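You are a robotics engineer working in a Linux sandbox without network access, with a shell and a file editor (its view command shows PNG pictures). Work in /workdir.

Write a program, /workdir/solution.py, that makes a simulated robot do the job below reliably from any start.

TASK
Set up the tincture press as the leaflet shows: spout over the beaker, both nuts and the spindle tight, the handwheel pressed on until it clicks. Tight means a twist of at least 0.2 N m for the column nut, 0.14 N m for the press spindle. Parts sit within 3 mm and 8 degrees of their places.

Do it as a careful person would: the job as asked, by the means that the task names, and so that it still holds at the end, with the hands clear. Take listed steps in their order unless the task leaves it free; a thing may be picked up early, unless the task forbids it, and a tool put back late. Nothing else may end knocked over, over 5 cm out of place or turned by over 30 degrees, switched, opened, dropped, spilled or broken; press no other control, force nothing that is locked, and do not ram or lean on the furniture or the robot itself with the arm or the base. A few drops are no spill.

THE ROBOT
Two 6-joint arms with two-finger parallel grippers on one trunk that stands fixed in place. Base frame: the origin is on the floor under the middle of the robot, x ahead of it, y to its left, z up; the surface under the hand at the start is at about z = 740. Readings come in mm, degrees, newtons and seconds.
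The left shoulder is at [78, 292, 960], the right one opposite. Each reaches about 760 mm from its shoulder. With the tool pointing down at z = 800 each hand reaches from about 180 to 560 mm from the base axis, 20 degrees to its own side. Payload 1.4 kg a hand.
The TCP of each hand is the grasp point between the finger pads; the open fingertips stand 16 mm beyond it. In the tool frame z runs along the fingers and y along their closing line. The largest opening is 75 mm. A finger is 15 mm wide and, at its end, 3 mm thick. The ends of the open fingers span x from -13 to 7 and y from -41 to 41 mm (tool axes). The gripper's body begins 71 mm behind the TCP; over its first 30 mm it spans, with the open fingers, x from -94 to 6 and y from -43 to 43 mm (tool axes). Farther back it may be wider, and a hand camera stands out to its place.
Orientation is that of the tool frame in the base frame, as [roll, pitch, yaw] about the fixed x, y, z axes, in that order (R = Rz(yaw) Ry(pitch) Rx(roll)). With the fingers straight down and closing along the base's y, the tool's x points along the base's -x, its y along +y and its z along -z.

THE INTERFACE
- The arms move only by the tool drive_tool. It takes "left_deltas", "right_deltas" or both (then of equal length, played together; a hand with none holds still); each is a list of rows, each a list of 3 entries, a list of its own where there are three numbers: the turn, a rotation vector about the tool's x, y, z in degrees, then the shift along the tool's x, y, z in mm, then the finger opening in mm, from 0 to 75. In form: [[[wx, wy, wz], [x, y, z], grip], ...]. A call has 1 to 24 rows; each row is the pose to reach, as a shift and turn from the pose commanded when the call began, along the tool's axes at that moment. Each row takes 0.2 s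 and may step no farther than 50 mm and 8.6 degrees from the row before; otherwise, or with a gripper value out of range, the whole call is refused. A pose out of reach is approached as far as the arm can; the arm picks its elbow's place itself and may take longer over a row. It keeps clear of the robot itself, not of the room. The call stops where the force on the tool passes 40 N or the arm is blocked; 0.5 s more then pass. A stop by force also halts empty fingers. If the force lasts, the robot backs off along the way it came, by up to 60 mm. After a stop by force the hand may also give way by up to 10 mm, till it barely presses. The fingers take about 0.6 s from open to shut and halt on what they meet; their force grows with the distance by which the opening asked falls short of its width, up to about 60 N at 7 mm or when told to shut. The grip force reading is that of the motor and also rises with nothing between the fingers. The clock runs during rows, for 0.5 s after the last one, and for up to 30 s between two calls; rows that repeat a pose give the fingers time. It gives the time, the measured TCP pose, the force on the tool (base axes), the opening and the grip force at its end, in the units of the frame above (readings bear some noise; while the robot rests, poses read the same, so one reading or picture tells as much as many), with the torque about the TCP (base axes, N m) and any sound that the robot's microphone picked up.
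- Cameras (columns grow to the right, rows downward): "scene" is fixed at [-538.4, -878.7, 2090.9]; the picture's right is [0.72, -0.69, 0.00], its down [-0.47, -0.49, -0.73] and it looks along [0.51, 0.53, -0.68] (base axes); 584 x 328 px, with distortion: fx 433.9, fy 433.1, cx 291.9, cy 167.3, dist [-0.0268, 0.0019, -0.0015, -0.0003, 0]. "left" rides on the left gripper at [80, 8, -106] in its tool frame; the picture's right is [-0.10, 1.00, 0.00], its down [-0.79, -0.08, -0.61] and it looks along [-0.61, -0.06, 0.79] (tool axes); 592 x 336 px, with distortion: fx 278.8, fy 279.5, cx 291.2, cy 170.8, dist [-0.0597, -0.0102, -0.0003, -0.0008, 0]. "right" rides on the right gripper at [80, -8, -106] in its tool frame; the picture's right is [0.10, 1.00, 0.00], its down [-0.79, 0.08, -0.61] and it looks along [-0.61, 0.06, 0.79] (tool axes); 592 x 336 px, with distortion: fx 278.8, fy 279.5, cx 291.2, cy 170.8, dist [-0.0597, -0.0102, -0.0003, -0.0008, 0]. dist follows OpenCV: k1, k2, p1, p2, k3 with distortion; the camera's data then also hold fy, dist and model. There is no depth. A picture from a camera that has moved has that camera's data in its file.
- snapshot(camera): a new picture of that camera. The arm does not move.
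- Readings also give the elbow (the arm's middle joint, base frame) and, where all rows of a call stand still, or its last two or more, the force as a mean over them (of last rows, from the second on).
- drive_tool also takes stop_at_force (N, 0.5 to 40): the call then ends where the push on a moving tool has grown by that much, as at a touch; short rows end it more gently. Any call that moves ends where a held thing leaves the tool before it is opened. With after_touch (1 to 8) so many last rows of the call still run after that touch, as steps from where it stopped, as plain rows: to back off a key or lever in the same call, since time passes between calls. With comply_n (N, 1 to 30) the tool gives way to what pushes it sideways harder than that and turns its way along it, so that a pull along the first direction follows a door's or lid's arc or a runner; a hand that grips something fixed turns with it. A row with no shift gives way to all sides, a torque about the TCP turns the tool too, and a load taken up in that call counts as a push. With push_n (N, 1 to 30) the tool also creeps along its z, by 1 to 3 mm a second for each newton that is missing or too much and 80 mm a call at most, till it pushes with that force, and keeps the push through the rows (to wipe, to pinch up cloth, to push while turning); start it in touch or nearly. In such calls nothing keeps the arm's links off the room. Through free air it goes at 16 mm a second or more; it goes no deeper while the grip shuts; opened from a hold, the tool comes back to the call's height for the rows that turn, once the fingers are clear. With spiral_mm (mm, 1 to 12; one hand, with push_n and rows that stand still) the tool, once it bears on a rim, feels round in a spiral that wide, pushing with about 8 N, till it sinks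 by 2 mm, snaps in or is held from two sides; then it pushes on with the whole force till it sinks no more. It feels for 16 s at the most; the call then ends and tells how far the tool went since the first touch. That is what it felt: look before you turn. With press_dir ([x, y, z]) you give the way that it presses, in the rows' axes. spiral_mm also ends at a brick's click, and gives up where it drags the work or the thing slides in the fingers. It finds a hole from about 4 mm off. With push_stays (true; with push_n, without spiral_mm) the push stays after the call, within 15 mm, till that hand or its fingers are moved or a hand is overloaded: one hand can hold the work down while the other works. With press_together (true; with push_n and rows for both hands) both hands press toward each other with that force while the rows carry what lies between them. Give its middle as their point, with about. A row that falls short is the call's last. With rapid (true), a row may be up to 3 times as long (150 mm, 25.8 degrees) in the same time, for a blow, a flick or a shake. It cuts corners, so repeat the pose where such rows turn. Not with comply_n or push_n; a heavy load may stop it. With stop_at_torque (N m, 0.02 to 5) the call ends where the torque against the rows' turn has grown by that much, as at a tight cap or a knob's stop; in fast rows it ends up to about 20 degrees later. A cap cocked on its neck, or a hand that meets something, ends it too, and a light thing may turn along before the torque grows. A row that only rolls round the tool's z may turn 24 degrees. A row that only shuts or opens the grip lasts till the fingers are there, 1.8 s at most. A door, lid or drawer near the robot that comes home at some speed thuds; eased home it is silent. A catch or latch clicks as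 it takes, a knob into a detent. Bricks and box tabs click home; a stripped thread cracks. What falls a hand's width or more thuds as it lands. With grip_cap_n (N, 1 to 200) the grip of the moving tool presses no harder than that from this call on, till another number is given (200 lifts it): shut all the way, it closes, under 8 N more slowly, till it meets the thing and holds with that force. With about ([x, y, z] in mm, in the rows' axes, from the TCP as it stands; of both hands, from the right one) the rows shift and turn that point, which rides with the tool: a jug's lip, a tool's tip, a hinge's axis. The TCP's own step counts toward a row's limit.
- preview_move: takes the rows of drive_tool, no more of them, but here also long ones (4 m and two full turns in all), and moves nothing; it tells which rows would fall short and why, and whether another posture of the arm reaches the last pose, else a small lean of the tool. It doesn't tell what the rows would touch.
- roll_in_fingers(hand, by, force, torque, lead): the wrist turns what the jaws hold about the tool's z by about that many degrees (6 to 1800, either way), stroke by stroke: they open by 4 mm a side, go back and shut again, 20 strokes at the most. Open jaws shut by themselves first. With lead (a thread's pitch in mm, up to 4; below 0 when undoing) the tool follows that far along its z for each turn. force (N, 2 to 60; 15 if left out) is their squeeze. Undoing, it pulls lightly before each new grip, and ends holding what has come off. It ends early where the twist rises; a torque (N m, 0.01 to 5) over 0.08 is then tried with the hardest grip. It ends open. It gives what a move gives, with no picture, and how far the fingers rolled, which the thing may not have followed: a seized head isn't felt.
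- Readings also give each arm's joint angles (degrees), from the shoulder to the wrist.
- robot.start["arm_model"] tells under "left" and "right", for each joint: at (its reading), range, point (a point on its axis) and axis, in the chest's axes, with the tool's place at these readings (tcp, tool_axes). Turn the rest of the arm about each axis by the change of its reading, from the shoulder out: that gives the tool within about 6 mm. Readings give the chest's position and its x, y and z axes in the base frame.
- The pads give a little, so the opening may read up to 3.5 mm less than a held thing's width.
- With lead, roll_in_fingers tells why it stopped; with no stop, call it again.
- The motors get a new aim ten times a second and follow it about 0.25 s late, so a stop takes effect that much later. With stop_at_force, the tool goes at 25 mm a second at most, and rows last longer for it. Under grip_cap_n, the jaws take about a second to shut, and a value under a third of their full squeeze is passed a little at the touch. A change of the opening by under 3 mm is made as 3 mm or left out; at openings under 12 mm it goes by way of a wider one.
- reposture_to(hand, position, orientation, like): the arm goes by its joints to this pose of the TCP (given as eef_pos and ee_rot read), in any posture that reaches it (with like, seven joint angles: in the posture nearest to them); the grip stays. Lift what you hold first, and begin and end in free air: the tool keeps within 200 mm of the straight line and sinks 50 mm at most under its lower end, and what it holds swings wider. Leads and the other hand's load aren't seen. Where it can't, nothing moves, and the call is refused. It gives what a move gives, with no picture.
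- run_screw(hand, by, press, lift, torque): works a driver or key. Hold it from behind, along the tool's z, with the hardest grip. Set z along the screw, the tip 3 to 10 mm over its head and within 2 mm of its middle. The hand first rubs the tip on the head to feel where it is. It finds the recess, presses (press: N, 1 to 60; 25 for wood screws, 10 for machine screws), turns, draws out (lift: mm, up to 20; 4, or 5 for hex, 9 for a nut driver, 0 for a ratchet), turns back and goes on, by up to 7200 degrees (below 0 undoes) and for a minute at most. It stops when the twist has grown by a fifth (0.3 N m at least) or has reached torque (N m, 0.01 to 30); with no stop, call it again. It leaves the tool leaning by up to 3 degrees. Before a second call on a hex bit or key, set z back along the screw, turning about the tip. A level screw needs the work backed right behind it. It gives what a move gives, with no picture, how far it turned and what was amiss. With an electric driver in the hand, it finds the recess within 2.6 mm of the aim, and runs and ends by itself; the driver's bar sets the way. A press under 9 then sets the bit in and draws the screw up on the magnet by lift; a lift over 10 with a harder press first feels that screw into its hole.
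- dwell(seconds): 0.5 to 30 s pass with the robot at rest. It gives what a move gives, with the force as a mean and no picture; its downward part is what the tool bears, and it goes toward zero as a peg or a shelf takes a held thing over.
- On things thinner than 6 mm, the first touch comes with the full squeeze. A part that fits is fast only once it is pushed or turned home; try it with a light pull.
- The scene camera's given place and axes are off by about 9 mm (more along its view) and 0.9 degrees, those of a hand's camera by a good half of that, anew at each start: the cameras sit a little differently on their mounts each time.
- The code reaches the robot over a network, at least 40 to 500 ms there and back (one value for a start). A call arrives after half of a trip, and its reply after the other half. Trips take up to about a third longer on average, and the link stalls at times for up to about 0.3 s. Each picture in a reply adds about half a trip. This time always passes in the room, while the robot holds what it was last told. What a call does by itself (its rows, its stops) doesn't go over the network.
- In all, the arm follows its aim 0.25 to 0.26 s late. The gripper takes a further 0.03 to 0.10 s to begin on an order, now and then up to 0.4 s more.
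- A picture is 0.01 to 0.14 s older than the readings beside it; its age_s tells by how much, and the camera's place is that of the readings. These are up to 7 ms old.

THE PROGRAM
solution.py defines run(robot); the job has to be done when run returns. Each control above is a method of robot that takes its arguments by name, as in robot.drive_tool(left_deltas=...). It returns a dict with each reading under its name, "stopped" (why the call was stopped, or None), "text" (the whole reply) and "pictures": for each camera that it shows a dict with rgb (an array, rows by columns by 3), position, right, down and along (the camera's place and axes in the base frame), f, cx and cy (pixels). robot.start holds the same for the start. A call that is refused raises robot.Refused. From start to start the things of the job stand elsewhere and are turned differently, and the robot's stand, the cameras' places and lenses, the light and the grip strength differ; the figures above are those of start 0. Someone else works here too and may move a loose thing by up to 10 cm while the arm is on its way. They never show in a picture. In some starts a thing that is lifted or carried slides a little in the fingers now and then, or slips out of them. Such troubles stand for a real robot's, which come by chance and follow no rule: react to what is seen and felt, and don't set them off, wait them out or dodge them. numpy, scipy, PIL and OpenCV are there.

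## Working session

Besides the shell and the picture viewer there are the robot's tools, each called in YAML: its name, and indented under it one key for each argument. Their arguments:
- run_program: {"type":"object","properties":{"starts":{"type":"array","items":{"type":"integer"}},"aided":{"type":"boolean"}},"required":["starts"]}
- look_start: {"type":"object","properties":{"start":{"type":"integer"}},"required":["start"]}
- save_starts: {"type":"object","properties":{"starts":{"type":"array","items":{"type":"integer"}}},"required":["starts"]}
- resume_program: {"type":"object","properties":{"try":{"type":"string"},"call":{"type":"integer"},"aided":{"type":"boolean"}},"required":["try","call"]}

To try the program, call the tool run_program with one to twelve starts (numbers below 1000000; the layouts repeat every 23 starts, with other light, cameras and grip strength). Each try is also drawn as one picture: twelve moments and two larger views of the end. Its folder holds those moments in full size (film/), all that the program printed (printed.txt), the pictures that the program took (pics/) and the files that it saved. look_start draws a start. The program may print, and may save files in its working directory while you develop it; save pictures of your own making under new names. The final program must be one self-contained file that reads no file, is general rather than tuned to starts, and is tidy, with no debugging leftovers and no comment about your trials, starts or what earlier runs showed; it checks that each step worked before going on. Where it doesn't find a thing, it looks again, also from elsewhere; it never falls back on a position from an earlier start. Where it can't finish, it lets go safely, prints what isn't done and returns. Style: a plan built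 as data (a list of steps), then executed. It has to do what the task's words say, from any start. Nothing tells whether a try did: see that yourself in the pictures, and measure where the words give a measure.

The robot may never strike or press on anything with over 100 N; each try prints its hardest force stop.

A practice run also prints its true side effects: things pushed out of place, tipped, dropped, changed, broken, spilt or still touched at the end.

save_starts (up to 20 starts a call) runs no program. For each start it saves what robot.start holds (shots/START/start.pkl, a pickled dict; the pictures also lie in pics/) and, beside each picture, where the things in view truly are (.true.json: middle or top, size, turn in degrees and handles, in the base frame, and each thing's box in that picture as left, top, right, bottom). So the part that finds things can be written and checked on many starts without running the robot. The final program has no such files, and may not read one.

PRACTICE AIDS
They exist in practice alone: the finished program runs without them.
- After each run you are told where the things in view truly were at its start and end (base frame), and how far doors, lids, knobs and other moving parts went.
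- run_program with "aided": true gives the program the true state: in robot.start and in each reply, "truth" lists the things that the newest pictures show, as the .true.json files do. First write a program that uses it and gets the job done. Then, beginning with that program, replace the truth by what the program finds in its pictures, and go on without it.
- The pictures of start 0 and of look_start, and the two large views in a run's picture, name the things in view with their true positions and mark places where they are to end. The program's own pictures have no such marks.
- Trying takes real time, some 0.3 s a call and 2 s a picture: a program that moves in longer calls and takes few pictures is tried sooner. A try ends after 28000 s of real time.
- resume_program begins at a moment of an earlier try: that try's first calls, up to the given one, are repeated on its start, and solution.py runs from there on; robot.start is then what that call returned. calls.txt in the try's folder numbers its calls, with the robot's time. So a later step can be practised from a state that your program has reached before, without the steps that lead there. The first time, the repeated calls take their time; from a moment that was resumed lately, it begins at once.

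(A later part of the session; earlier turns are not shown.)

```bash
        raise Setback(f"the {seat.kind} would not go in")

    def stack(self, seat):
        """Sets a part in its seat, lets go, and looks whether it sits right."""
        thing = seat.thing = self.part_for(seat)
        arm, spins = self.fetch(thing, self.seating(seat)), HANDLING[seat.kind].spins
        costs = self.room.seat_costs(arm.side, thing, self.place(seat, 0, seat.halt) @ spins, inverse(thing.local)[None],
                                     seat.entry + HOVER - seat.halt)
        yaw = HANDLING[seat.kind].turns[self.best(costs)[0]]
        eyes = self.insert(arm, seat, yaw)
        arm.relax()
        self.let_go(arm, self.base, raised(thing.pose, -seat.halt), (1.5, 1.5, 1.5, 2, 2, 2))
        self.see(eyes, self.base, self.part(seat.on), thing)
        miss = inverse(self.place(seat, yaw)) @ thing.pose
        flaw = max(norm(miss[:2, 3]) / 2.5, miss[2, 3] / (seat.slack + 1), tilt_of(miss) / 4,
                   abs(yaw_of(miss)) / 5 if seat.kind == "pan" else 0)
        if flaw > 1 + self.whim / 3 and thing.support >= 0.4 and not seat.halt:
            raise Setback(f"the {seat.kind} sits askew")
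        self.settle_in(seat, max(0, self.rise(seat)) if seat.kind == "wheel" else 0)
        for view in self.views:
            self.belief.match(view, thing, 0.5)

    def settle_in(self, seat, rise):
        """Takes the part to stand upright on its seat's axis."""
        T = pose(rot_z(yaw_of(seat.thing.pose)), self.place(seat, 0, rise)[:3, 3])
        self.belief.put(seat.thing, self.base, inverse(self.base.pose) @ T, (0.7, 0.7, 1, 0.4, 0.4, 2))

    def turn(self, arm, T, grip, first, last, force):
        """Swings the hand round the axis of a part at T, from one yaw to another, bearing down with a force."""
        hands = T @ pose(rot_z(np.linspace(first, last, 17)[1:])) @ grip
        arm.bear(list(hands), apply(inverse(grip), grip[2, 3] * UP), -force * UP, speed=35)

    def start_thread(self, seat):
        """Sets the part on its thread and turns it until a light pull no longer lifts it."""
        thing = seat.thing
        arm = self.fetch(thing, self.seating(seat))
        (cost,), (first,), (last,) = self.room.sweeps(
            arm.side, thing, self.place(seat, 0, seat.halt), inverse(thing.local)[None], 0, seat.entry + HOVER - seat.halt, 135)

        def took():
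            self.park(arm.other)
            T, grip = self.place(seat, 0, self.rise(seat)), inverse(thing.local)
            self.turn(arm, T, grip, first, last, 4)
            height = thing.position[2]
            arm.bear([arm.pose], thing.local[:3, 3], 4 * UP, shake=1.3)
            lifted = thing.position[2] - height
            arm.relax()
            if lifted > 4:
                self.turn(arm, raised(T, lifted), grip, last, first, 0)
            return lifted <= 4

        self.insert(arm, seat, first, took)
        self.let_go(arm, self.base, pose(rot_z(yaw_of(thing.pose)), self.place(seat, 0, seat.halt - 1)[:3, 3]), (0.7, 0.7, 2, 0.4, 0.4, 2))

    def screw_on(self, seat):
        """Starts a part on its thread and turns it, stroke by stroke, until the hardest grip moves it no more."""
        thing = seat.thing = self.part_for(seat)
        if thing.parent is not self.base:
            self.start_thread(seat)
        handling, grips, rise = HANDLING[seat.kind], TWIST_GRIPS[seat.kind], max(self.rise(seat), 0)
        sweeps = np.array([self.room.sweeps(arm.side, thing, self.place(seat, 0, rise), grips, rise, 0, 210) for arm in self.arms])
        a, g = self.best(sweeps[:, 0] + (180 - tilt_of(grips)) / 50)
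        arm, grip, (first, last) = self.arms[a], grips[g], sweeps[a, 1:, g]
        self.park(arm.other)
        self.travel(arm, backed_off(self.place(seat, first, rise) @ grip, 30), handling.loose)
        self.see([arm], self.base, thing)
        tight = at_home = 0
        for _ in range(int((rise / seat.pitch + 2) * 360 / (first - last) * 1.5)):
            T = self.place(seat, 0, max(self.rise(seat), 0))
            if norm(arm.pose[:3, 3] - (T @ pose(rot_z(first)) @ grip)[:3, 3]) > 2.5:
                arm.settle(T @ pose(rot_z(first)) @ grip, speed=10)
            lag = self.stroke(arm, seat, T, grip, first, last)
            self.settle_in(seat, max(self.rise(seat) - seat.pitch * (first - last) / 360, 0))
            at_home += self.rise(seat) < seat.slack
            tight = tight + 1 if lag > 1.8 and self.rise(seat) < 2 * seat.slack else 0
            self.turn(arm, self.place(seat, 0, self.rise(seat)), grip, last, first, 0)
            self.see([arm], self.base, thing)
            if tight == 2:
                return self.withdraw(arm, 30)
        raise Setback(f"the {seat.kind} did not come tight")

    def stroke(self, arm, seat, T, grip, first, last):
        """Grips, turns and lets go. Tells by how many degrees the hand lagged at the end."""
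        handling = HANDLING[seat.kind]
        arm.jaws(0, 3, grip_cap_n=handling.force)
        if abs(arm.opening - handling.width) > 5:
            arm.jaws(handling.loose)
            raise Setback(f"the jaws missed the {seat.kind}")
        self.turn(arm, T, grip, first, last, 2)
        lag = rotvec(arm.pose[:3, :3] @ (T @ pose(rot_z(last)) @ grip)[:3, :3].T)[2]
        arm.run([arm.joints - arm.sag] * 4, [0, 0, handling.loose, handling.loose])
        return lag

    def press_on(self, seat):
        """Sets a part in its seat and presses on its middle, harder and harder, until it clicks."""
        if seat.thing is None or seat.thing.parent is not self.base:
            self.link.clicks = 0
            self.stack(seat)
        if self.link.clicks:
            return
        thing, top = seat.thing, seat.thing.shape.height * UP
        hands = pokes(apply(thing.pose, top) + 2 * UP, ANY_TURN, np.arange(0.0, 61, 5), [0])
        tips = apply(inverse(hands), apply(thing.pose, top))
        costs = [self.room.costs(arm.side, [hands, backed_off(hands, 25)], 0)
                 + [norm(arm.strain(q, tip, UP)) * 4 for q, tip in zip(solve(arm.side, hands), tips)] for arm in self.arms]
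        a, k = self.best(np.array(costs))
        arm, hold = self.arms[a], inverse(thing.pose) @ hands[k]
        self.park(arm.other)
        self.travel(arm, backed_off(hands[k], 25), 0)
        self.see([arm], self.base, thing)
        arm.settle(thing.pose @ hold, speed=6)
        for force in (4, 10, 15, 20, 25, 30, 35):
            if not self.link.clicks:
                arm.bear([raised(thing.pose @ hold, -3)], tips[k], -force * UP, shake=1.0)
        arm.relax()
        self.withdraw(arm, 30)
        if not self.link.clicks:
            raise Setback(f"the {seat.kind} did not click")

    def recover(self):
        """Frees the hands after a setback; what one of them holds is set down on the table."""
        for arm in self.arms:
            thing = arm.held
            arm.relax()
            if thing is None:
                if self.room.margins(arm, arm.stance.true_joints()[None], arm.opening)[0] < 15:
                    arm.jaws(min(75, arm.opening + 12), 3)
                    self.withdraw(arm, 45)
            elif thing.kind != "pan" and arm.opening < HANDLING[thing.kind].width - 8:
                arm.held = None
                self.belief.put(thing, None, lying(thing.kind, *thing.middle[:2]), doubt_on_table(thing.kind, 10))
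                self.withdraw(arm, 45)
                self.search(thing, [], norm(CELLS - thing.middle[:2]) < 200)
            else:
                if slack(solve(arm.side, raised(arm.pose, 30))) > 0:
                    arm.glide(raised(arm.pose, 30), speed=6)
                self.set_down(arm, self.stops(thing, [arm.side]))

    def clear_off(self):
        for arm in self.arms:
            self.park(arm)
EOF
cat > src/k_plan.py <<'EOF'


# ---------------------------------------------------------------- the plan

@dataclass
class Step:
    says: str
    action: object
    arguments: tuple = ()
    needed: bool = True


def make_plan():
    """The leaflet's steps in their order."""
    beaker = Seat("beaker", "base", 20, 4, at=BEAKER_RING)
    pan = Seat("pan", "base", 62, 6)
    plate = Seat("plate", "pan", 3, 12, aim=1.3)
    basket = Seat("basket", "plate", 0, 11)
    herb = Seat("herb", "basket", 10, 60, halt=29, slack=4, aim=2.5)
    piston = Seat("piston", "basket", 58, 12, slack=3)
    block = Seat("block", "piston", 25, 5, slack=3)
    bar = Seat("bar", "base", COLUMN_TOP, 27.5, holes=(-72, 72), reach=380, watched=True)
    nuts = [Seat("nut", "base", 196.3, 8.7, halt=8, slack=3, at=at, reach=390, watched=True, pitch=1.25) for at in COLUMNS]
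    spindle = Seat("spindle", "bar", -15, 37, halt=20, slack=4, reach=340, watched=True, pitch=5)
    wheel = Seat("wheel", "spindle", 73, 12, slack=5.5, reach=360, watched=True)
    return [
        Step("find the parts", Fitter.survey),
        Step("draw the base near", Fitter.place_base, ([beaker, pan, plate, basket, herb, piston, block],), needed=False),
        Step("stand the beaker in the brass ring", Fitter.stack, (beaker,)),
        Step("set the drip pan in the steel ring, its spout over the beaker", Fitter.stack, (pan,)),
        Step("lay the drain plate on the pan's pin", Fitter.stack, (plate,)),
        Step("stand the basket round the plate", Fitter.stack, (basket,)),
        Step("put the herb bundle in the basket", Fitter.stack, (herb,)),
        Step("put the piston in the basket", Fitter.stack, (piston,)),
        Step("set the pressure block on the piston", Fitter.stack, (block,)),
        Step("draw the base nearer", Fitter.place_base, ([bar, *nuts, spindle, wheel],), needed=False),
        Step("lay the crossbar on the columns", Fitter.stack, (bar,)),
        Step("tighten the first column nut", Fitter.screw_on, (nuts[0],)),
        Step("tighten the second column nut", Fitter.screw_on, (nuts[1],)),
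        Step("screw the spindle in tight", Fitter.screw_on, (spindle,)),
        Step("press the handwheel on until it clicks", Fitter.press_on, (wheel,)),
        Step("take the hands clear", Fitter.clear_off),
    ]


def succeeds(action, *arguments):
    try:
        action(*arguments)
    except Setback as setback:
        print("Setback:", setback)
        return False
    return True


def carry_out(fitter, step):
    """Does a step; after a setback, frees the hands and goes about it a little differently."""
    for fitter.whim in (0.0, 0.5, 1.0, 1.5, 2.0)[:5 if step.needed else 3]:
        if succeeds(step.action, fitter, *step.arguments):
            return True
        any(succeeds(fitter.recover) for _ in range(3))
    return False


def run(robot):
    fitter, plan = Fitter(robot), make_plan()
    for number, step in enumerate(plan):
        if not carry_out(fitter, step) and step.needed:
            succeeds(fitter.clear_off)
            print("Not done:", "; ".join(left.says for left in plan[number:-1] if left.needed))
            return
    print("The press is set up.")
EOF
sed -i 's/^from dataclasses import dataclass, field/from dataclasses import dataclass, field, replace/' src/a_geometry.py
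sed -i 's/        self.other = self.held = None/        self.other = self.held = self.table_tone = None/' src/e_arms.py; sed -n '/def run(self/,/def look/p' src/e_arms.py
```

```text
    def run(self, rows, grips=None, **options):
        """Plays rows of joint angles, with an opening for each or one for all."""
        drive({self: (rows, grips)}, **options)

    def glide(self, *poses, speed=20.0, grip=None):
        rows = self.led(self.line(poses, speed))
        self.run(rows + rows[-1:], grip)

    def settle(self, *poses, speed=20.0, size=1.6, grip=None):
        """Goes to a pose in free air as exactly as the arm can, and learns how it droops there."""
        rows = self.line(poses, speed)
        self.run(self.led(rows) + self.shaken(rows[-1], size), grip)
        miss = self.joints - rows[-1]
        if np.abs(miss).max() < 0.8:
            self.droop = np.clip(self.droop + 0.5 * miss, -0.5, 0.5)

    def bear(self, poses, tip, force, speed=4.0, shake=0.0):
        """Goes through poses while a point of the tool gives a force; at the end it may shake."""
        rows = [q + self.strain(q, tip, force) for q in self.line(poses, speed)]
        led = self.led(rows)
        self.run(led + (self.shaken(rows[-1], shake) if shake else led[-1:]))

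    def relax(self):
        """Takes the strain off the joints where they stand."""
        self.run(list(np.linspace(self.aim, self.joints - self.sag, 3)[1:]))

    def jaws(self, opening, rows=4, **options):
        self.run([self.aim] * rows, opening, **options)

    def look(self):
```

```bash
cd /workdir && ls -la . src dev && wc -l src/*.py dev/*.py
```

```text
.:
total 132
drwxr-xr-x 12 agent agent  4096 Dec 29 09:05 .
drwxr-xr-x 22 root  root   4096 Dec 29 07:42 ..
drwx------  3 agent agent  4096 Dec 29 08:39 .config
drwxr-xr-x  2 agent agent  4096 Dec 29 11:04 __pycache__
drwxr-xr-x  2 agent agent  4096 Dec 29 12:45 dev
-rw-r--r--  1 agent agent   120 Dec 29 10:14 mk.sh
drwxr-xr-x  6 agent agent  4096 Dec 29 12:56 old
drwxr-xr-x  2 agent agent  4096 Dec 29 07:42 pics
drwxr-xr-x 56 agent agent  4096 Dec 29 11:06 runs
drwxr-xr-x 28 agent agent  4096 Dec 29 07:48 shots
-rw-r--r--  1 agent agent 79263 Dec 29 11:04 solution.py
drwxr-xr-x  2 agent agent  4096 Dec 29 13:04 src
drwxr-xr-x  3 agent agent  4096 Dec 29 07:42 start0
drwxr-xr-x  3 agent agent  4096 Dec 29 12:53 tmp

dev:
total 168
drwxr-xr-x  2 agent agent  4096 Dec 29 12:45 .
drwxr-xr-x 12 agent agent  4096 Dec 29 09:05 ..
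-rw-r--r--  1 agent agent  4608 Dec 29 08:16 ba.py
-rw-r--r--  1 agent agent   430 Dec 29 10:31 dr.py
-rw-r--r--  1 agent agent   569 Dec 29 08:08 e1.py
-rw-r--r--  1 agent agent  1909 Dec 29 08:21 e2.py
-rw-r--r--  1 agent agent  2802 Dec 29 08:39 e3.py
-rw-r--r--  1 agent agent  7144 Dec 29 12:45 exp.py
-rw-r--r--  1 agent agent  3603 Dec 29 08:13 finger.py
-rw-r--r--  1 agent agent  3695 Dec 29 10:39 fit.py
-rw-r--r--  1 agent agent   900 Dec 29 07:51 kin0.py
-rw-r--r--  1 agent agent  1355 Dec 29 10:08 lay.py
-rw-r--r--  1 agent agent  1299 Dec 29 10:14 ld.py
-rw-r--r--  1 agent agent  3688 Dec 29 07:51 lib0.py
-rw-r--r--  1 agent agent   287 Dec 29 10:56 mk2.sh
-rw-r--r--  1 agent agent  8675 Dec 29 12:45 mock.py
-rw-r--r--  1 agent agent   264 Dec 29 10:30 nt.sh
-rw-r--r--  1 agent agent  1409 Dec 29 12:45 off.py
-rw-r--r--  1 agent agent  2189 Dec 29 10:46 pf.py
-rw-r--r--  1 agent agent  1118 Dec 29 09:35 sh.py
-rw-r--r--  1 agent agent  1736 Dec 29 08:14 shapes0.py
-rw-r--r--  1 agent agent   788 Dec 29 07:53 sheet.py
-rw-r--r--  1 agent agent  2335 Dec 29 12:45 sv.py
-rw-r--r--  1 agent agent  1056 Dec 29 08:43 truth.py
-rw-r--r--  1 agent agent  7563 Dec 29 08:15 vis0.py
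-rw-r--r--  1 agent agent  3182 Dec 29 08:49 x1.py
-rw-r--r--  1 agent agent  1777 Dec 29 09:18 x2.py
-rw-r--r--  1 agent agent   500 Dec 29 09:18 x3.py
-rw-r--r--  1 agent agent  3575 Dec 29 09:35 x4.py
-rw-r--r--  1 agent agent  8201 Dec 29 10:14 x5.py
-rw-r--r--  1 agent agent   594 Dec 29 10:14 x5a.py
-rw-r--r--  1 agent agent  2153 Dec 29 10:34 x6.py
-rw-r--r--  1 agent agent 11355 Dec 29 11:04 x7.py

src:
total 136
drwxr-xr-x  2 agent agent  4096 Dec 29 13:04 .
drwxr-xr-x 12 agent agent  4096 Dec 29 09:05 ..
-rw-r--r--  1 agent agent  5441 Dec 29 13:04 a_geometry.py
-rw-r--r--  1 agent agent 10388 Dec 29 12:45 b_shapes.py
-rw-r--r--  1 agent agent 11415 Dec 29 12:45 c_vision.py
-rw-r--r--  1 agent agent  8484 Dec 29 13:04 d_belief.py
-rw-r--r--  1 agent agent  9236 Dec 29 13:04 e_arms.py
-rw-r--r--  1 agent agent 15201 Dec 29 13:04 f_planning.py
-rw-r--r--  1 agent agent  8875 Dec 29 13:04 g_finding.py
-rw-r--r--  1 agent agent  7712 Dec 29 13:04 h_scout.py
-rw-r--r--  1 agent agent 14985 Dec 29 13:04 i_carrier.py
-rw-r--r--  1 agent agent 14685 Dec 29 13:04 j_fitter.py
-rw-r--r--  1 agent agent  3172 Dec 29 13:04 k_plan.py
   186 src/a_geometry.py
   226 src/b_shapes.py
   243 src/c_vision.py
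   181 src/d_belief.py
   212 src/e_arms.py
   287 src/f_planning.py
   153 src/g_finding.py
   142 src/h_scout.py
   266 src/i_carrier.py
   280 src/j_fitter.py
    71 src/k_plan.py
    72 dev/ba.py
    10 dev/dr.py
    15 dev/e1.py
    37 dev/e2.py
    41 dev/e3.py
   107 dev/exp.py
    59 dev/finger.py
    55 dev/fit.py
    19 dev/kin0.py
    18 dev/lay.py
    17 dev/ld.py
    72 dev/lib0.py
   105 dev/mock.py
    27 dev/off.py
    22 dev/pf.py
    15 dev/sh.py
    21 dev/shapes0.py
    17 dev/sheet.py
    33 dev/sv.py
    15 dev/truth.py
   124 dev/vis0.py
    37 dev/x1.py
    25 dev/x2.py
    12 dev/x3.py
    47 dev/x4.py
   107 dev/x5.py
    14 dev/x5a.py
    31 dev/x6.py
   153 dev/x7.py
  3574 total
```

```bash
cd /workdir && cat src/a_*.py src/b_*.py
```

```text
import contextlib
import functools
import itertools
import math
import time
from dataclasses import dataclass, field, replace

import cv2
import numpy as np
from scipy.linalg import block_diag
from scipy.optimize import least_squares
from scipy.spatial.transform import Rotation

# ---------------------------------------------------------------- geometry (mm, degrees)

TABLE = 740.0
UP = np.array([0.0, 0.0, 1.0])
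DOWN = np.diag([-1.0, 1.0, -1.0])


def spin(axis, angle):
    """The turn round a coordinate axis. Like most helpers here, it also takes arrays."""
    a, i, j = np.radians(angle), (axis + 1) % 3, (axis + 2) % 3
    R = np.zeros(a.shape + (3, 3))
    R[..., axis, axis] = 1
    R[..., i, i] = R[..., j, j] = np.cos(a)
    R[..., j, i], R[..., i, j] = np.sin(a), -np.sin(a)
    return R


rot_x, rot_y, rot_z = (functools.partial(spin, axis) for axis in range(3))


def rot(vector):
    return cv2.Rodrigues(np.radians(np.asarray(vector, float)))[0]


def rotvec(R):
    return Rotation.from_matrix(R).as_rotvec(degrees=True)


def pose(R=np.eye(3), p=np.zeros(3)):
    T = np.zeros(np.broadcast_shapes(R.shape[:-2], np.shape(p)[:-1]) + (4, 4))
    T[..., :3, :3], T[..., :3, 3], T[..., 3, 3] = R, p, 1
    return T


def inverse(T):
    return np.linalg.inv(T)


def apply(T, points):
    if np.ndim(points) == 1:
        return T[..., :3, :3] @ points + T[..., :3, 3]
    return points @ np.swapaxes(T[..., :3, :3], -1, -2) + T[..., None, :3, 3]


def shifted(T, by):
    return pose(T[..., :3, :3], T[..., :3, 3] + by)


def raised(T, by):
    return shifted(T, np.multiply.outer(by, UP))


def turned(T, angle, about):
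    """T after a turn round the vertical through a point."""
    R = rot_z(angle)
    return pose(R, about - (R @ about[..., None])[..., 0]) @ T


def between(A, B, t):
    return pose(A[:3, :3] @ rot(rotvec(A[:3, :3].T @ B[:3, :3]) * t), A[:3, 3] * (1 - t) + B[:3, 3] * t)


def on_table(x, y, yaw=0.0):
    return pose(rot_z(yaw), [x, y, TABLE])


def hand_pose(p, yaw, pitch):
    """The fingers close level and point `pitch` off straight down, towards `yaw`."""
    return pose(rot_z(yaw) @ rot_y(np.negative(pitch)) @ DOWN, p)


def wrap(angle, period=360.0):
    return (angle + period / 2) % period - period / 2


def bearing(v):
    return np.degrees(np.arctan2(v[..., 1], v[..., 0]))


def heading(angle):
    return rot_z(angle)[..., 0]


def yaw_of(T):
    return bearing(T[..., :3, 0])


def tilt_of(T):
    return np.degrees(np.arccos(np.clip(T[..., 2, 2], -1, 1)))


def norm(v):
    return np.sqrt(np.square(v).sum(-1))


def unit(v):
    return v / (norm(v)[..., None] + 1e-9)


def grid(*axes):
    return np.stack(np.meshgrid(*axes, indexing="ij"), -1).reshape(-1, len(axes))


def span(half, step):
    n = int(half / step + 1e-6)
    return np.arange(-n, n + 1) * step


def best_of(costs):
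    return np.unravel_index(costs.argmin(), costs.shape)


# ---------------------------------------------------------------- arm kinematics

SIGN = {"left": 1, "right": -1}
LOW = np.array([-148.0, -88, 2, -88, 2, -118])
HIGH = np.array([173.0, 118, 175, 88, 178, 118])
UPPER_ARM, FOREARM, WRIST = 264.0, np.array([245.0, 0, 60]), 74.0
HAND = np.array([44.0, 0, 166.3])


def shoulder(side):
    return np.array([60.0, 300.0 * SIGN[side], 960.0])


def chain(side, q):
    """A point on each joint's axis, the axes, and the tool's pose."""
    s = SIGN[side]
    A1 = rot_z(-s * q[..., 0])
    A2 = A1 @ rot_y(q[..., 1])
    A3 = A2 @ rot_y(q[..., 2] - 90)
    A4 = A3 @ rot_y(q[..., 3] - 90)
    A5 = A4 @ rot_x(s * (q[..., 4] - 90))
    R = A5 @ rot_z(s * q[..., 5]) @ DOWN
    p2 = shoulder(side) + 20 * A1[..., 0]
    p3 = p2 + UPPER_ARM * A2[..., 2]
    p4 = p3 + A3 @ FOREARM
    p5 = p4 - WRIST * A4[..., 2]
    axes = [-s * A1[..., 2], A1[..., 1], A1[..., 1], A1[..., 1], s * A4[..., 0], s * A5[..., 2]]
    return np.stack([p2 - 20 * A1[..., 0], p2, p3, p4, p5, p5], -2), np.stack(axes, -2), pose(R, p5 + R @ HAND)


def forward(side, q):
    return chain(side, q)[2]


def solve(side, T):
    """The joint angles for a tool pose. Where it is too far away, the elbow comes out stretched."""
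    s = SIGN[side]
    w = T[..., :3, 3] - T[..., :3, :3] @ HAND - shoulder(side)
    azimuth = bearing(w)
    M = rot_z(-azimuth) @ T[..., :3, :3] @ DOWN
    lean = np.arctan2(M[..., 0, 2], M[..., 2, 2])
    swing = np.arcsin(np.clip(-M[..., 1, 2], -1, 1))
    roll = np.arctan2(M[..., 1, 0], M[..., 1, 1])
    r, z = norm(w[..., :2]) - 20 + WRIST * np.sin(lean), w[..., 2] + WRIST * np.cos(lean)
    fore = norm(FOREARM)
    bend = np.arccos(np.clip((r * r + z * z - UPPER_ARM ** 2 - fore ** 2) / (2 * UPPER_ARM * fore), -1, 1))
    q2 = np.degrees(np.arctan2(r, z) - np.arctan2(fore * np.sin(bend), UPPER_ARM + fore * np.cos(bend)))
    q3 = np.degrees(bend + math.atan2(FOREARM[2], FOREARM[0]))
    return np.stack([-s * azimuth, q2, q3, np.degrees(lean) + 180 - q2 - q3,
                     90 + s * np.degrees(swing), s * np.degrees(roll)], -1)


def slack(q):
    """How many degrees the joints are from their limits and the elbow from being stretched."""
    return np.minimum(np.minimum(q - LOW, HIGH - q).min(-1), 0.6 * (q[..., 2] - 24))


def twists(side, q, about):
    """Per degree of each joint: the shift of a point riding on the tool, and the tool's turn."""
    points, axes, _ = chain(side, q)
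    return np.vstack([np.radians(np.cross(axes, about - points)).T, axes.T])


# ---------------------------------------------------------------- shapes of the parts

def circle(r, z, at, step):
    n = max(10, int(2 * math.pi * r / step))
    a = (np.arange(n) + 0.5) * 2 * math.pi / n
    return (np.c_[at[0] + r * np.cos(a), at[1] + r * np.sin(a), np.full(n, z)],
            np.c_[-np.sin(a), np.cos(a), np.zeros(n)])


def segment(a, b, step):
    a, b = np.asarray(a, float), np.asarray(b, float)
    n = max(2, int(norm(b - a) / step))
    return a + (b - a) * ((np.arange(n) + 0.5) / n)[:, None], np.tile((b - a) / norm(b - a), (n, 1))


@dataclass
class Drum:
    """A cylinder along the part's z. `shows` names its plain edges: top, bottom, sides."""
    r: float
    z0: float
    z1: float
    shows: str = "tbs"
    at: tuple = (0.0, 0.0)
    hollow: bool = False
    wire = False

    def edges(self, eye, step):
        found = [circle(self.r, z, self.at, step) for z, key in ((self.z1, "t"), (self.z0, "b")) if key in self.shows]
        if "s" in self.shows:
            away = eye[:2] - self.at
            half = math.degrees(math.acos(min(1.0, self.r / max(norm(away), 1e-6))))
            for angle in (bearing(away) - half, bearing(away) + half):
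                foot = np.r_[self.at, 0.0] + self.r * heading(angle)
                found.append(segment(foot + self.z0 * UP, foot + self.z1 * UP, step))
        return found

    def hides(self, points, rays, near):
        o = points[:, :2] - self.at
        a, b = (rays[:, :2] ** 2).sum(1), (o * rays[:, :2]).sum(1)
        disc = b * b - a * ((o * o).sum(1) - (self.r - 0.3) ** 2)
        root = np.sqrt(np.maximum(disc, 0))
        enter, leave = (-b - root) / a, (-b + root) / a
        za, zb = (self.z0 + 0.3 - points[:, 2]) / rays[:, 2], (self.z1 - 0.3 - points[:, 2]) / rays[:, 2]
        low, high = np.maximum(np.minimum(za, zb), near), np.minimum(np.maximum(za, zb), 1)
        if self.hollow:
            return (disc > 0) & (((enter > low) & (enter < high)) | ((leave > low) & (leave < high)))
        return (disc > 0) & (np.maximum(enter, low) < np.minimum(leave, high))

    def distance(self, points):
        radial = norm(points[:, :2] - self.at) - self.r
        if self.hollow:
            radial = np.abs(radial + 0.7) - 0.7
        axial = np.maximum(self.z0 - points[:, 2], points[:, 2] - self.z1)
        return np.hypot(np.maximum(radial, 0), np.maximum(axial, 0)) + np.minimum(np.maximum(radial, axial), 0)

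    def skin(self):
        return [circle(self.r, z, self.at, 8)[0] for z in np.linspace(self.z0, self.z1, 2 + int((self.z1 - self.z0) / 20))]

    def corners(self):
        return grid([self.at[0] - self.r, self.at[0] + self.r], [self.at[1] - self.r, self.at[1] + self.r],
                    [self.z0, self.z1])


@dataclass
class Box:
    low: tuple
    high: tuple
    shows: bool = True
    wire = False

    def edges(self, eye, step):
        pairs = itertools.combinations(self.corners(), 2) if self.shows else ()
        return [segment(a, b, step) for a, b in pairs if np.count_nonzero(a != b) == 1]

    def hides(self, points, rays, near):
        a, b = (np.add(self.low, 0.3) - points) / rays, (np.subtract(self.high, 0.3) - points) / rays
        return np.maximum(np.minimum(a, b).max(1), near) < np.minimum(np.maximum(a, b).min(1), 1)

    def distance(self, points):
        out = np.maximum(self.low - points, points - self.high)
        return norm(np.maximum(out, 0)) + np.minimum(out.max(1), 0)

    def skin(self):
        return [self.corners()] + [points for points, _ in Box(self.low, self.high).edges(None, 10)]

    def corners(self):
        return grid(*zip(self.low, self.high))


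@dataclass
class Ring:
    """A circle drawn on a part: the edge of a hole, or the middle of a thin wire."""
    r: float
    z: float
    at: tuple = (0.0, 0.0)
    wire: bool = False
    near_half: bool = False

    def edges(self, eye, step):
        points, directions = circle(self.r, self.z, self.at, min(step, self.r / 3))
        seen = ((points[:, :2] - self.at) * (eye - points)[:, :2]).sum(1) > (0 if self.near_half else -np.inf)
        return [(points[seen], directions[seen])]


@dataclass
class Line:
    a: tuple
    b: tuple
    wire: bool = False

    def edges(self, eye, step):
        return [segment(self.a, self.b, step)]


class Shape:
    def __init__(self, *pieces, step=3.0):
        self.pieces, self.step = pieces, step
        self.solids = [p for p in pieces if isinstance(p, (Drum, Box))]
        corners = np.vstack([p.corners() for p in self.solids])
        self.low, self.high = corners.min(0), corners.max(0)
        self.middle = (self.low + self.high) / 2
        self.radius = norm(self.high - self.low) / 2
        self.height = self.high[2]
        self.skin = np.vstack([points for solid in self.solids for points in solid.skin()])

    def outline(self, eye):
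        """Points on the edges as seen from `eye`, their directions, and which are wires."""
        found = [(p, d, np.full(len(p), piece.wire)) for piece in self.pieces for p, d in piece.edges(eye, self.step)]
        return tuple(np.concatenate(column) for column in zip(*found))

    def hides(self, eye, points):
        rays = eye - points
        rays[np.abs(rays) < 1e-6] = 1e-6
        near = 1 / norm(rays)
        return np.any([solid.hides(points, rays, near) for solid in self.solids], axis=0)

    def distance(self, points):
        return np.min([solid.distance(points) for solid in self.solids], axis=0)


PEDESTAL = (0.0, 22.0)
BEAKER_RING = (0.0, -45.5)
COLUMNS = ((72.0, 22.0), (-72.0, 22.0))
BOARD_TOP, PEDESTAL_TOP, COLUMN_TOP, STUD_TOP = 18.0, 64.0, 178.5, 205.0

SHAPES = {
    "base": Shape(Box((-100, -78, 0), (100, 78, BOARD_TOP)), Drum(42, BOARD_TOP, PEDESTAL_TOP, "bs", PEDESTAL),
                  Ring(40.5, 65.6, PEDESTAL, True), Ring(23.1, 19.9, BEAKER_RING, True),
                  *[piece for at in COLUMNS for piece in (
                      Drum(12.4, BOARD_TOP, 23.7, "t", at), Drum(7.7, 26, COLUMN_TOP, "ts", at),
                      Drum(3.9, COLUMN_TOP, STUD_TOP, "ts", at))], step=4.0),
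    "beaker": Shape(Drum(20, 0, 39.6, hollow=True), Ring(20, 31.9, near_half=True), Ring(20, 35.7, near_half=True)),
    "pan": Shape(Drum(38, 0, 22, "s", hollow=True), Ring(38, 0, near_half=True), Ring(36.7, 1.6),
                 Ring(37.4, 21.6, wire=True), Box((-7, -62, 5), (7, -38, 6.5), False),
                 Line((-6.3, -61.8, 5.7), (6.3, -61.8, 5.7), True),
                 *[line for x in (-6.3, 6.3) for line in (
                     Line((x, -38, 13.8), (x, -61.8, 13.8), True), Line((x, -61.8, 13.8), (x, -61.8, 5), True),
                     Line((1.1 * x, -38, 5), (1.1 * x, -61.8, 5)))], step=2.5),
    "plate": Shape(Drum(26.3, 0.3, 10, "tb"), Ring(3.8, 9.7)),
    "basket": Shape(Drum(29, 0, 70, "bs", hollow=True), Ring(28.4, 70, wire=True)),
    "herb": Shape(Drum(23.7, 1, 47), Ring(24, 24, wire=True, near_half=True)),
    "piston": Shape(Drum(26.4, 0, 12), Drum(10.8, 12, 29.5, "ts")),
    "block": Shape(Drum(22, 0, 24), Ring(7.6, 24)),
    "bar": Shape(Box((-88, -15, 0), (88, 15, 17.8)), Drum(13.8, 17.8, 22, "tb"), Ring(8.2, 22),
                 Ring(4.3, 17.8, (72, 0)), Ring(4.3, 17.8, (-72, 0))),
    "nut": Shape(Drum(13.9, 4, 14), Drum(8.5, 0, 4, ""), Ring(4.0, 14), step=2.0),
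    "spindle": Shape(Drum(5.7, 0, 23.4, "bs"), Drum(6.3, 23.4, 60.7, "s"), Drum(12.8, 60.7, 74.3),
                     Drum(3.9, 74.3, 85.2, "ts"), step=2.0),
    "wheel": Shape(Drum(28.5, 5.8, 18), Drum(12, 0, 5.8, "")),
    "rest": Shape(Box((-32, -32, 0), (32, 32, 34)), Ring(7, 34)),
}


def lying(kind, x, y, yaw=0.0):
    """The pose of a part that lies on the table by itself."""
    flat = pose(rot_y(-83.3) @ rot_z(180), [42, 0, 5.7]) if kind == "spindle" else pose()
    return on_table(x, y, yaw) @ flat


# Straight edges of the left gripper's fingers with the jaws shut; the right one is its mirror image.
FINGER_EDGES = np.array([
    [-8.36, -0.12, 13.25, -43.27, -1.68, -27.13], [7.11, -2.64, 12.95, 6.61, -7.1, -9.8],
    [7.1, -8.47, -15.53, 6.92, -22.85, -49.58], [3.0, -24.25, -62.44, -10.0, -24.28, -62.4],
    [-7.64, 0.12, 12.42, -36.09, 1.47, -20.13], [7.04, 3.04, 13.08, 6.91, 6.75, -7.13],
    [7.08, 7.59, -12.45, 6.64, 20.31, -41.87], [5.44, 24.47, -50.0, 4.77, 25.06, -63.89]])
FINGER_DARK_SIDE = np.array([1, -1, -1, -1, -1, 1, 1, 1])
FINGER_HULLS = (
    [[7, 0, 16], [-8, 0, 16], [7, 3, 16], [7, 7, -10], [-29, 0, -10], [-29, 4, -10]],
    [[7, 7, -10], [7, 0, -10], [-29, 0, -10], [7, 24, -47], [6, 25, -66], [-60, 0, -47], [-30, 25, -66],
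     [-60, 0, -66], [6, 0, -66]])


def gripper_hulls(side, opening):
    """Convex pieces of the gripper, in the tool's frame."""
    half = opening / 2
    hulls = [(np.array(hull, float) + [0, half, 0]) * [1, way, 1] for hull in FINGER_HULLS for way in (1, -1)]
    hulls.append(grid([-10, 7], [half - 33, half + 20], [-76, -65]) * [1, SIGN[side], 1])
    hulls.append(grid([-60, 6], [-43, 43], [-100, -75]))
    return hulls


@functools.lru_cache(maxsize=None)
def gripper_balls(side, opening):
    """The gripper as balls (x, y, z, radius in the tool's frame), with a margin that grows away from the tips."""
    points = np.vstack([np.linspace(a, b, 2 + int(norm(a - b) / 5)) for hull in gripper_hulls(side, opening)[:4]
                        for a, b in itertools.combinations(hull, 2)])
    cells = np.floor(points / np.where(points[:, 2:] > -12, [6, 3, 6], [13, 9, 13]))
    points = points[np.unique(cells, axis=0, return_index=True)[1]]
    fingers = np.c_[points, np.interp(-points[:, 2], [0, 60], [0, 6])]
    body = np.c_[grid([-70, -44, -18], [-20, 20], [-96]), np.full(6, 32)]
    return np.vstack([fingers, body, [[-44, 0, -135, 50], [-44, 0, -170, 48], [30, 0, -122, 24], [58, 0, -120, 24],
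                                      [87, 8 * SIGN[side], -115, 34]]])


def arm_balls(side, q, opening):
    """Middles and radii of balls that cover an arm, for each of the postures."""
    points, _, tool = chain(side, q)
    hand = gripper_balls(side, round(opening))
    links = [np.linspace(points[..., k, :], points[..., k + 1, :], n, axis=-2) for k, n in ((1, 6), (2, 7), (3, 2))]
    radii = np.r_[0, np.full(5, 60), np.full(7, 52), np.full(2, 48), hand[:, 3]]
    return np.concatenate(links + [apply(tool, hand[:, :3])], -2), radii


PLATFORM = Shape(Box((-80, -450, 850), (162, 450, 895)))
```

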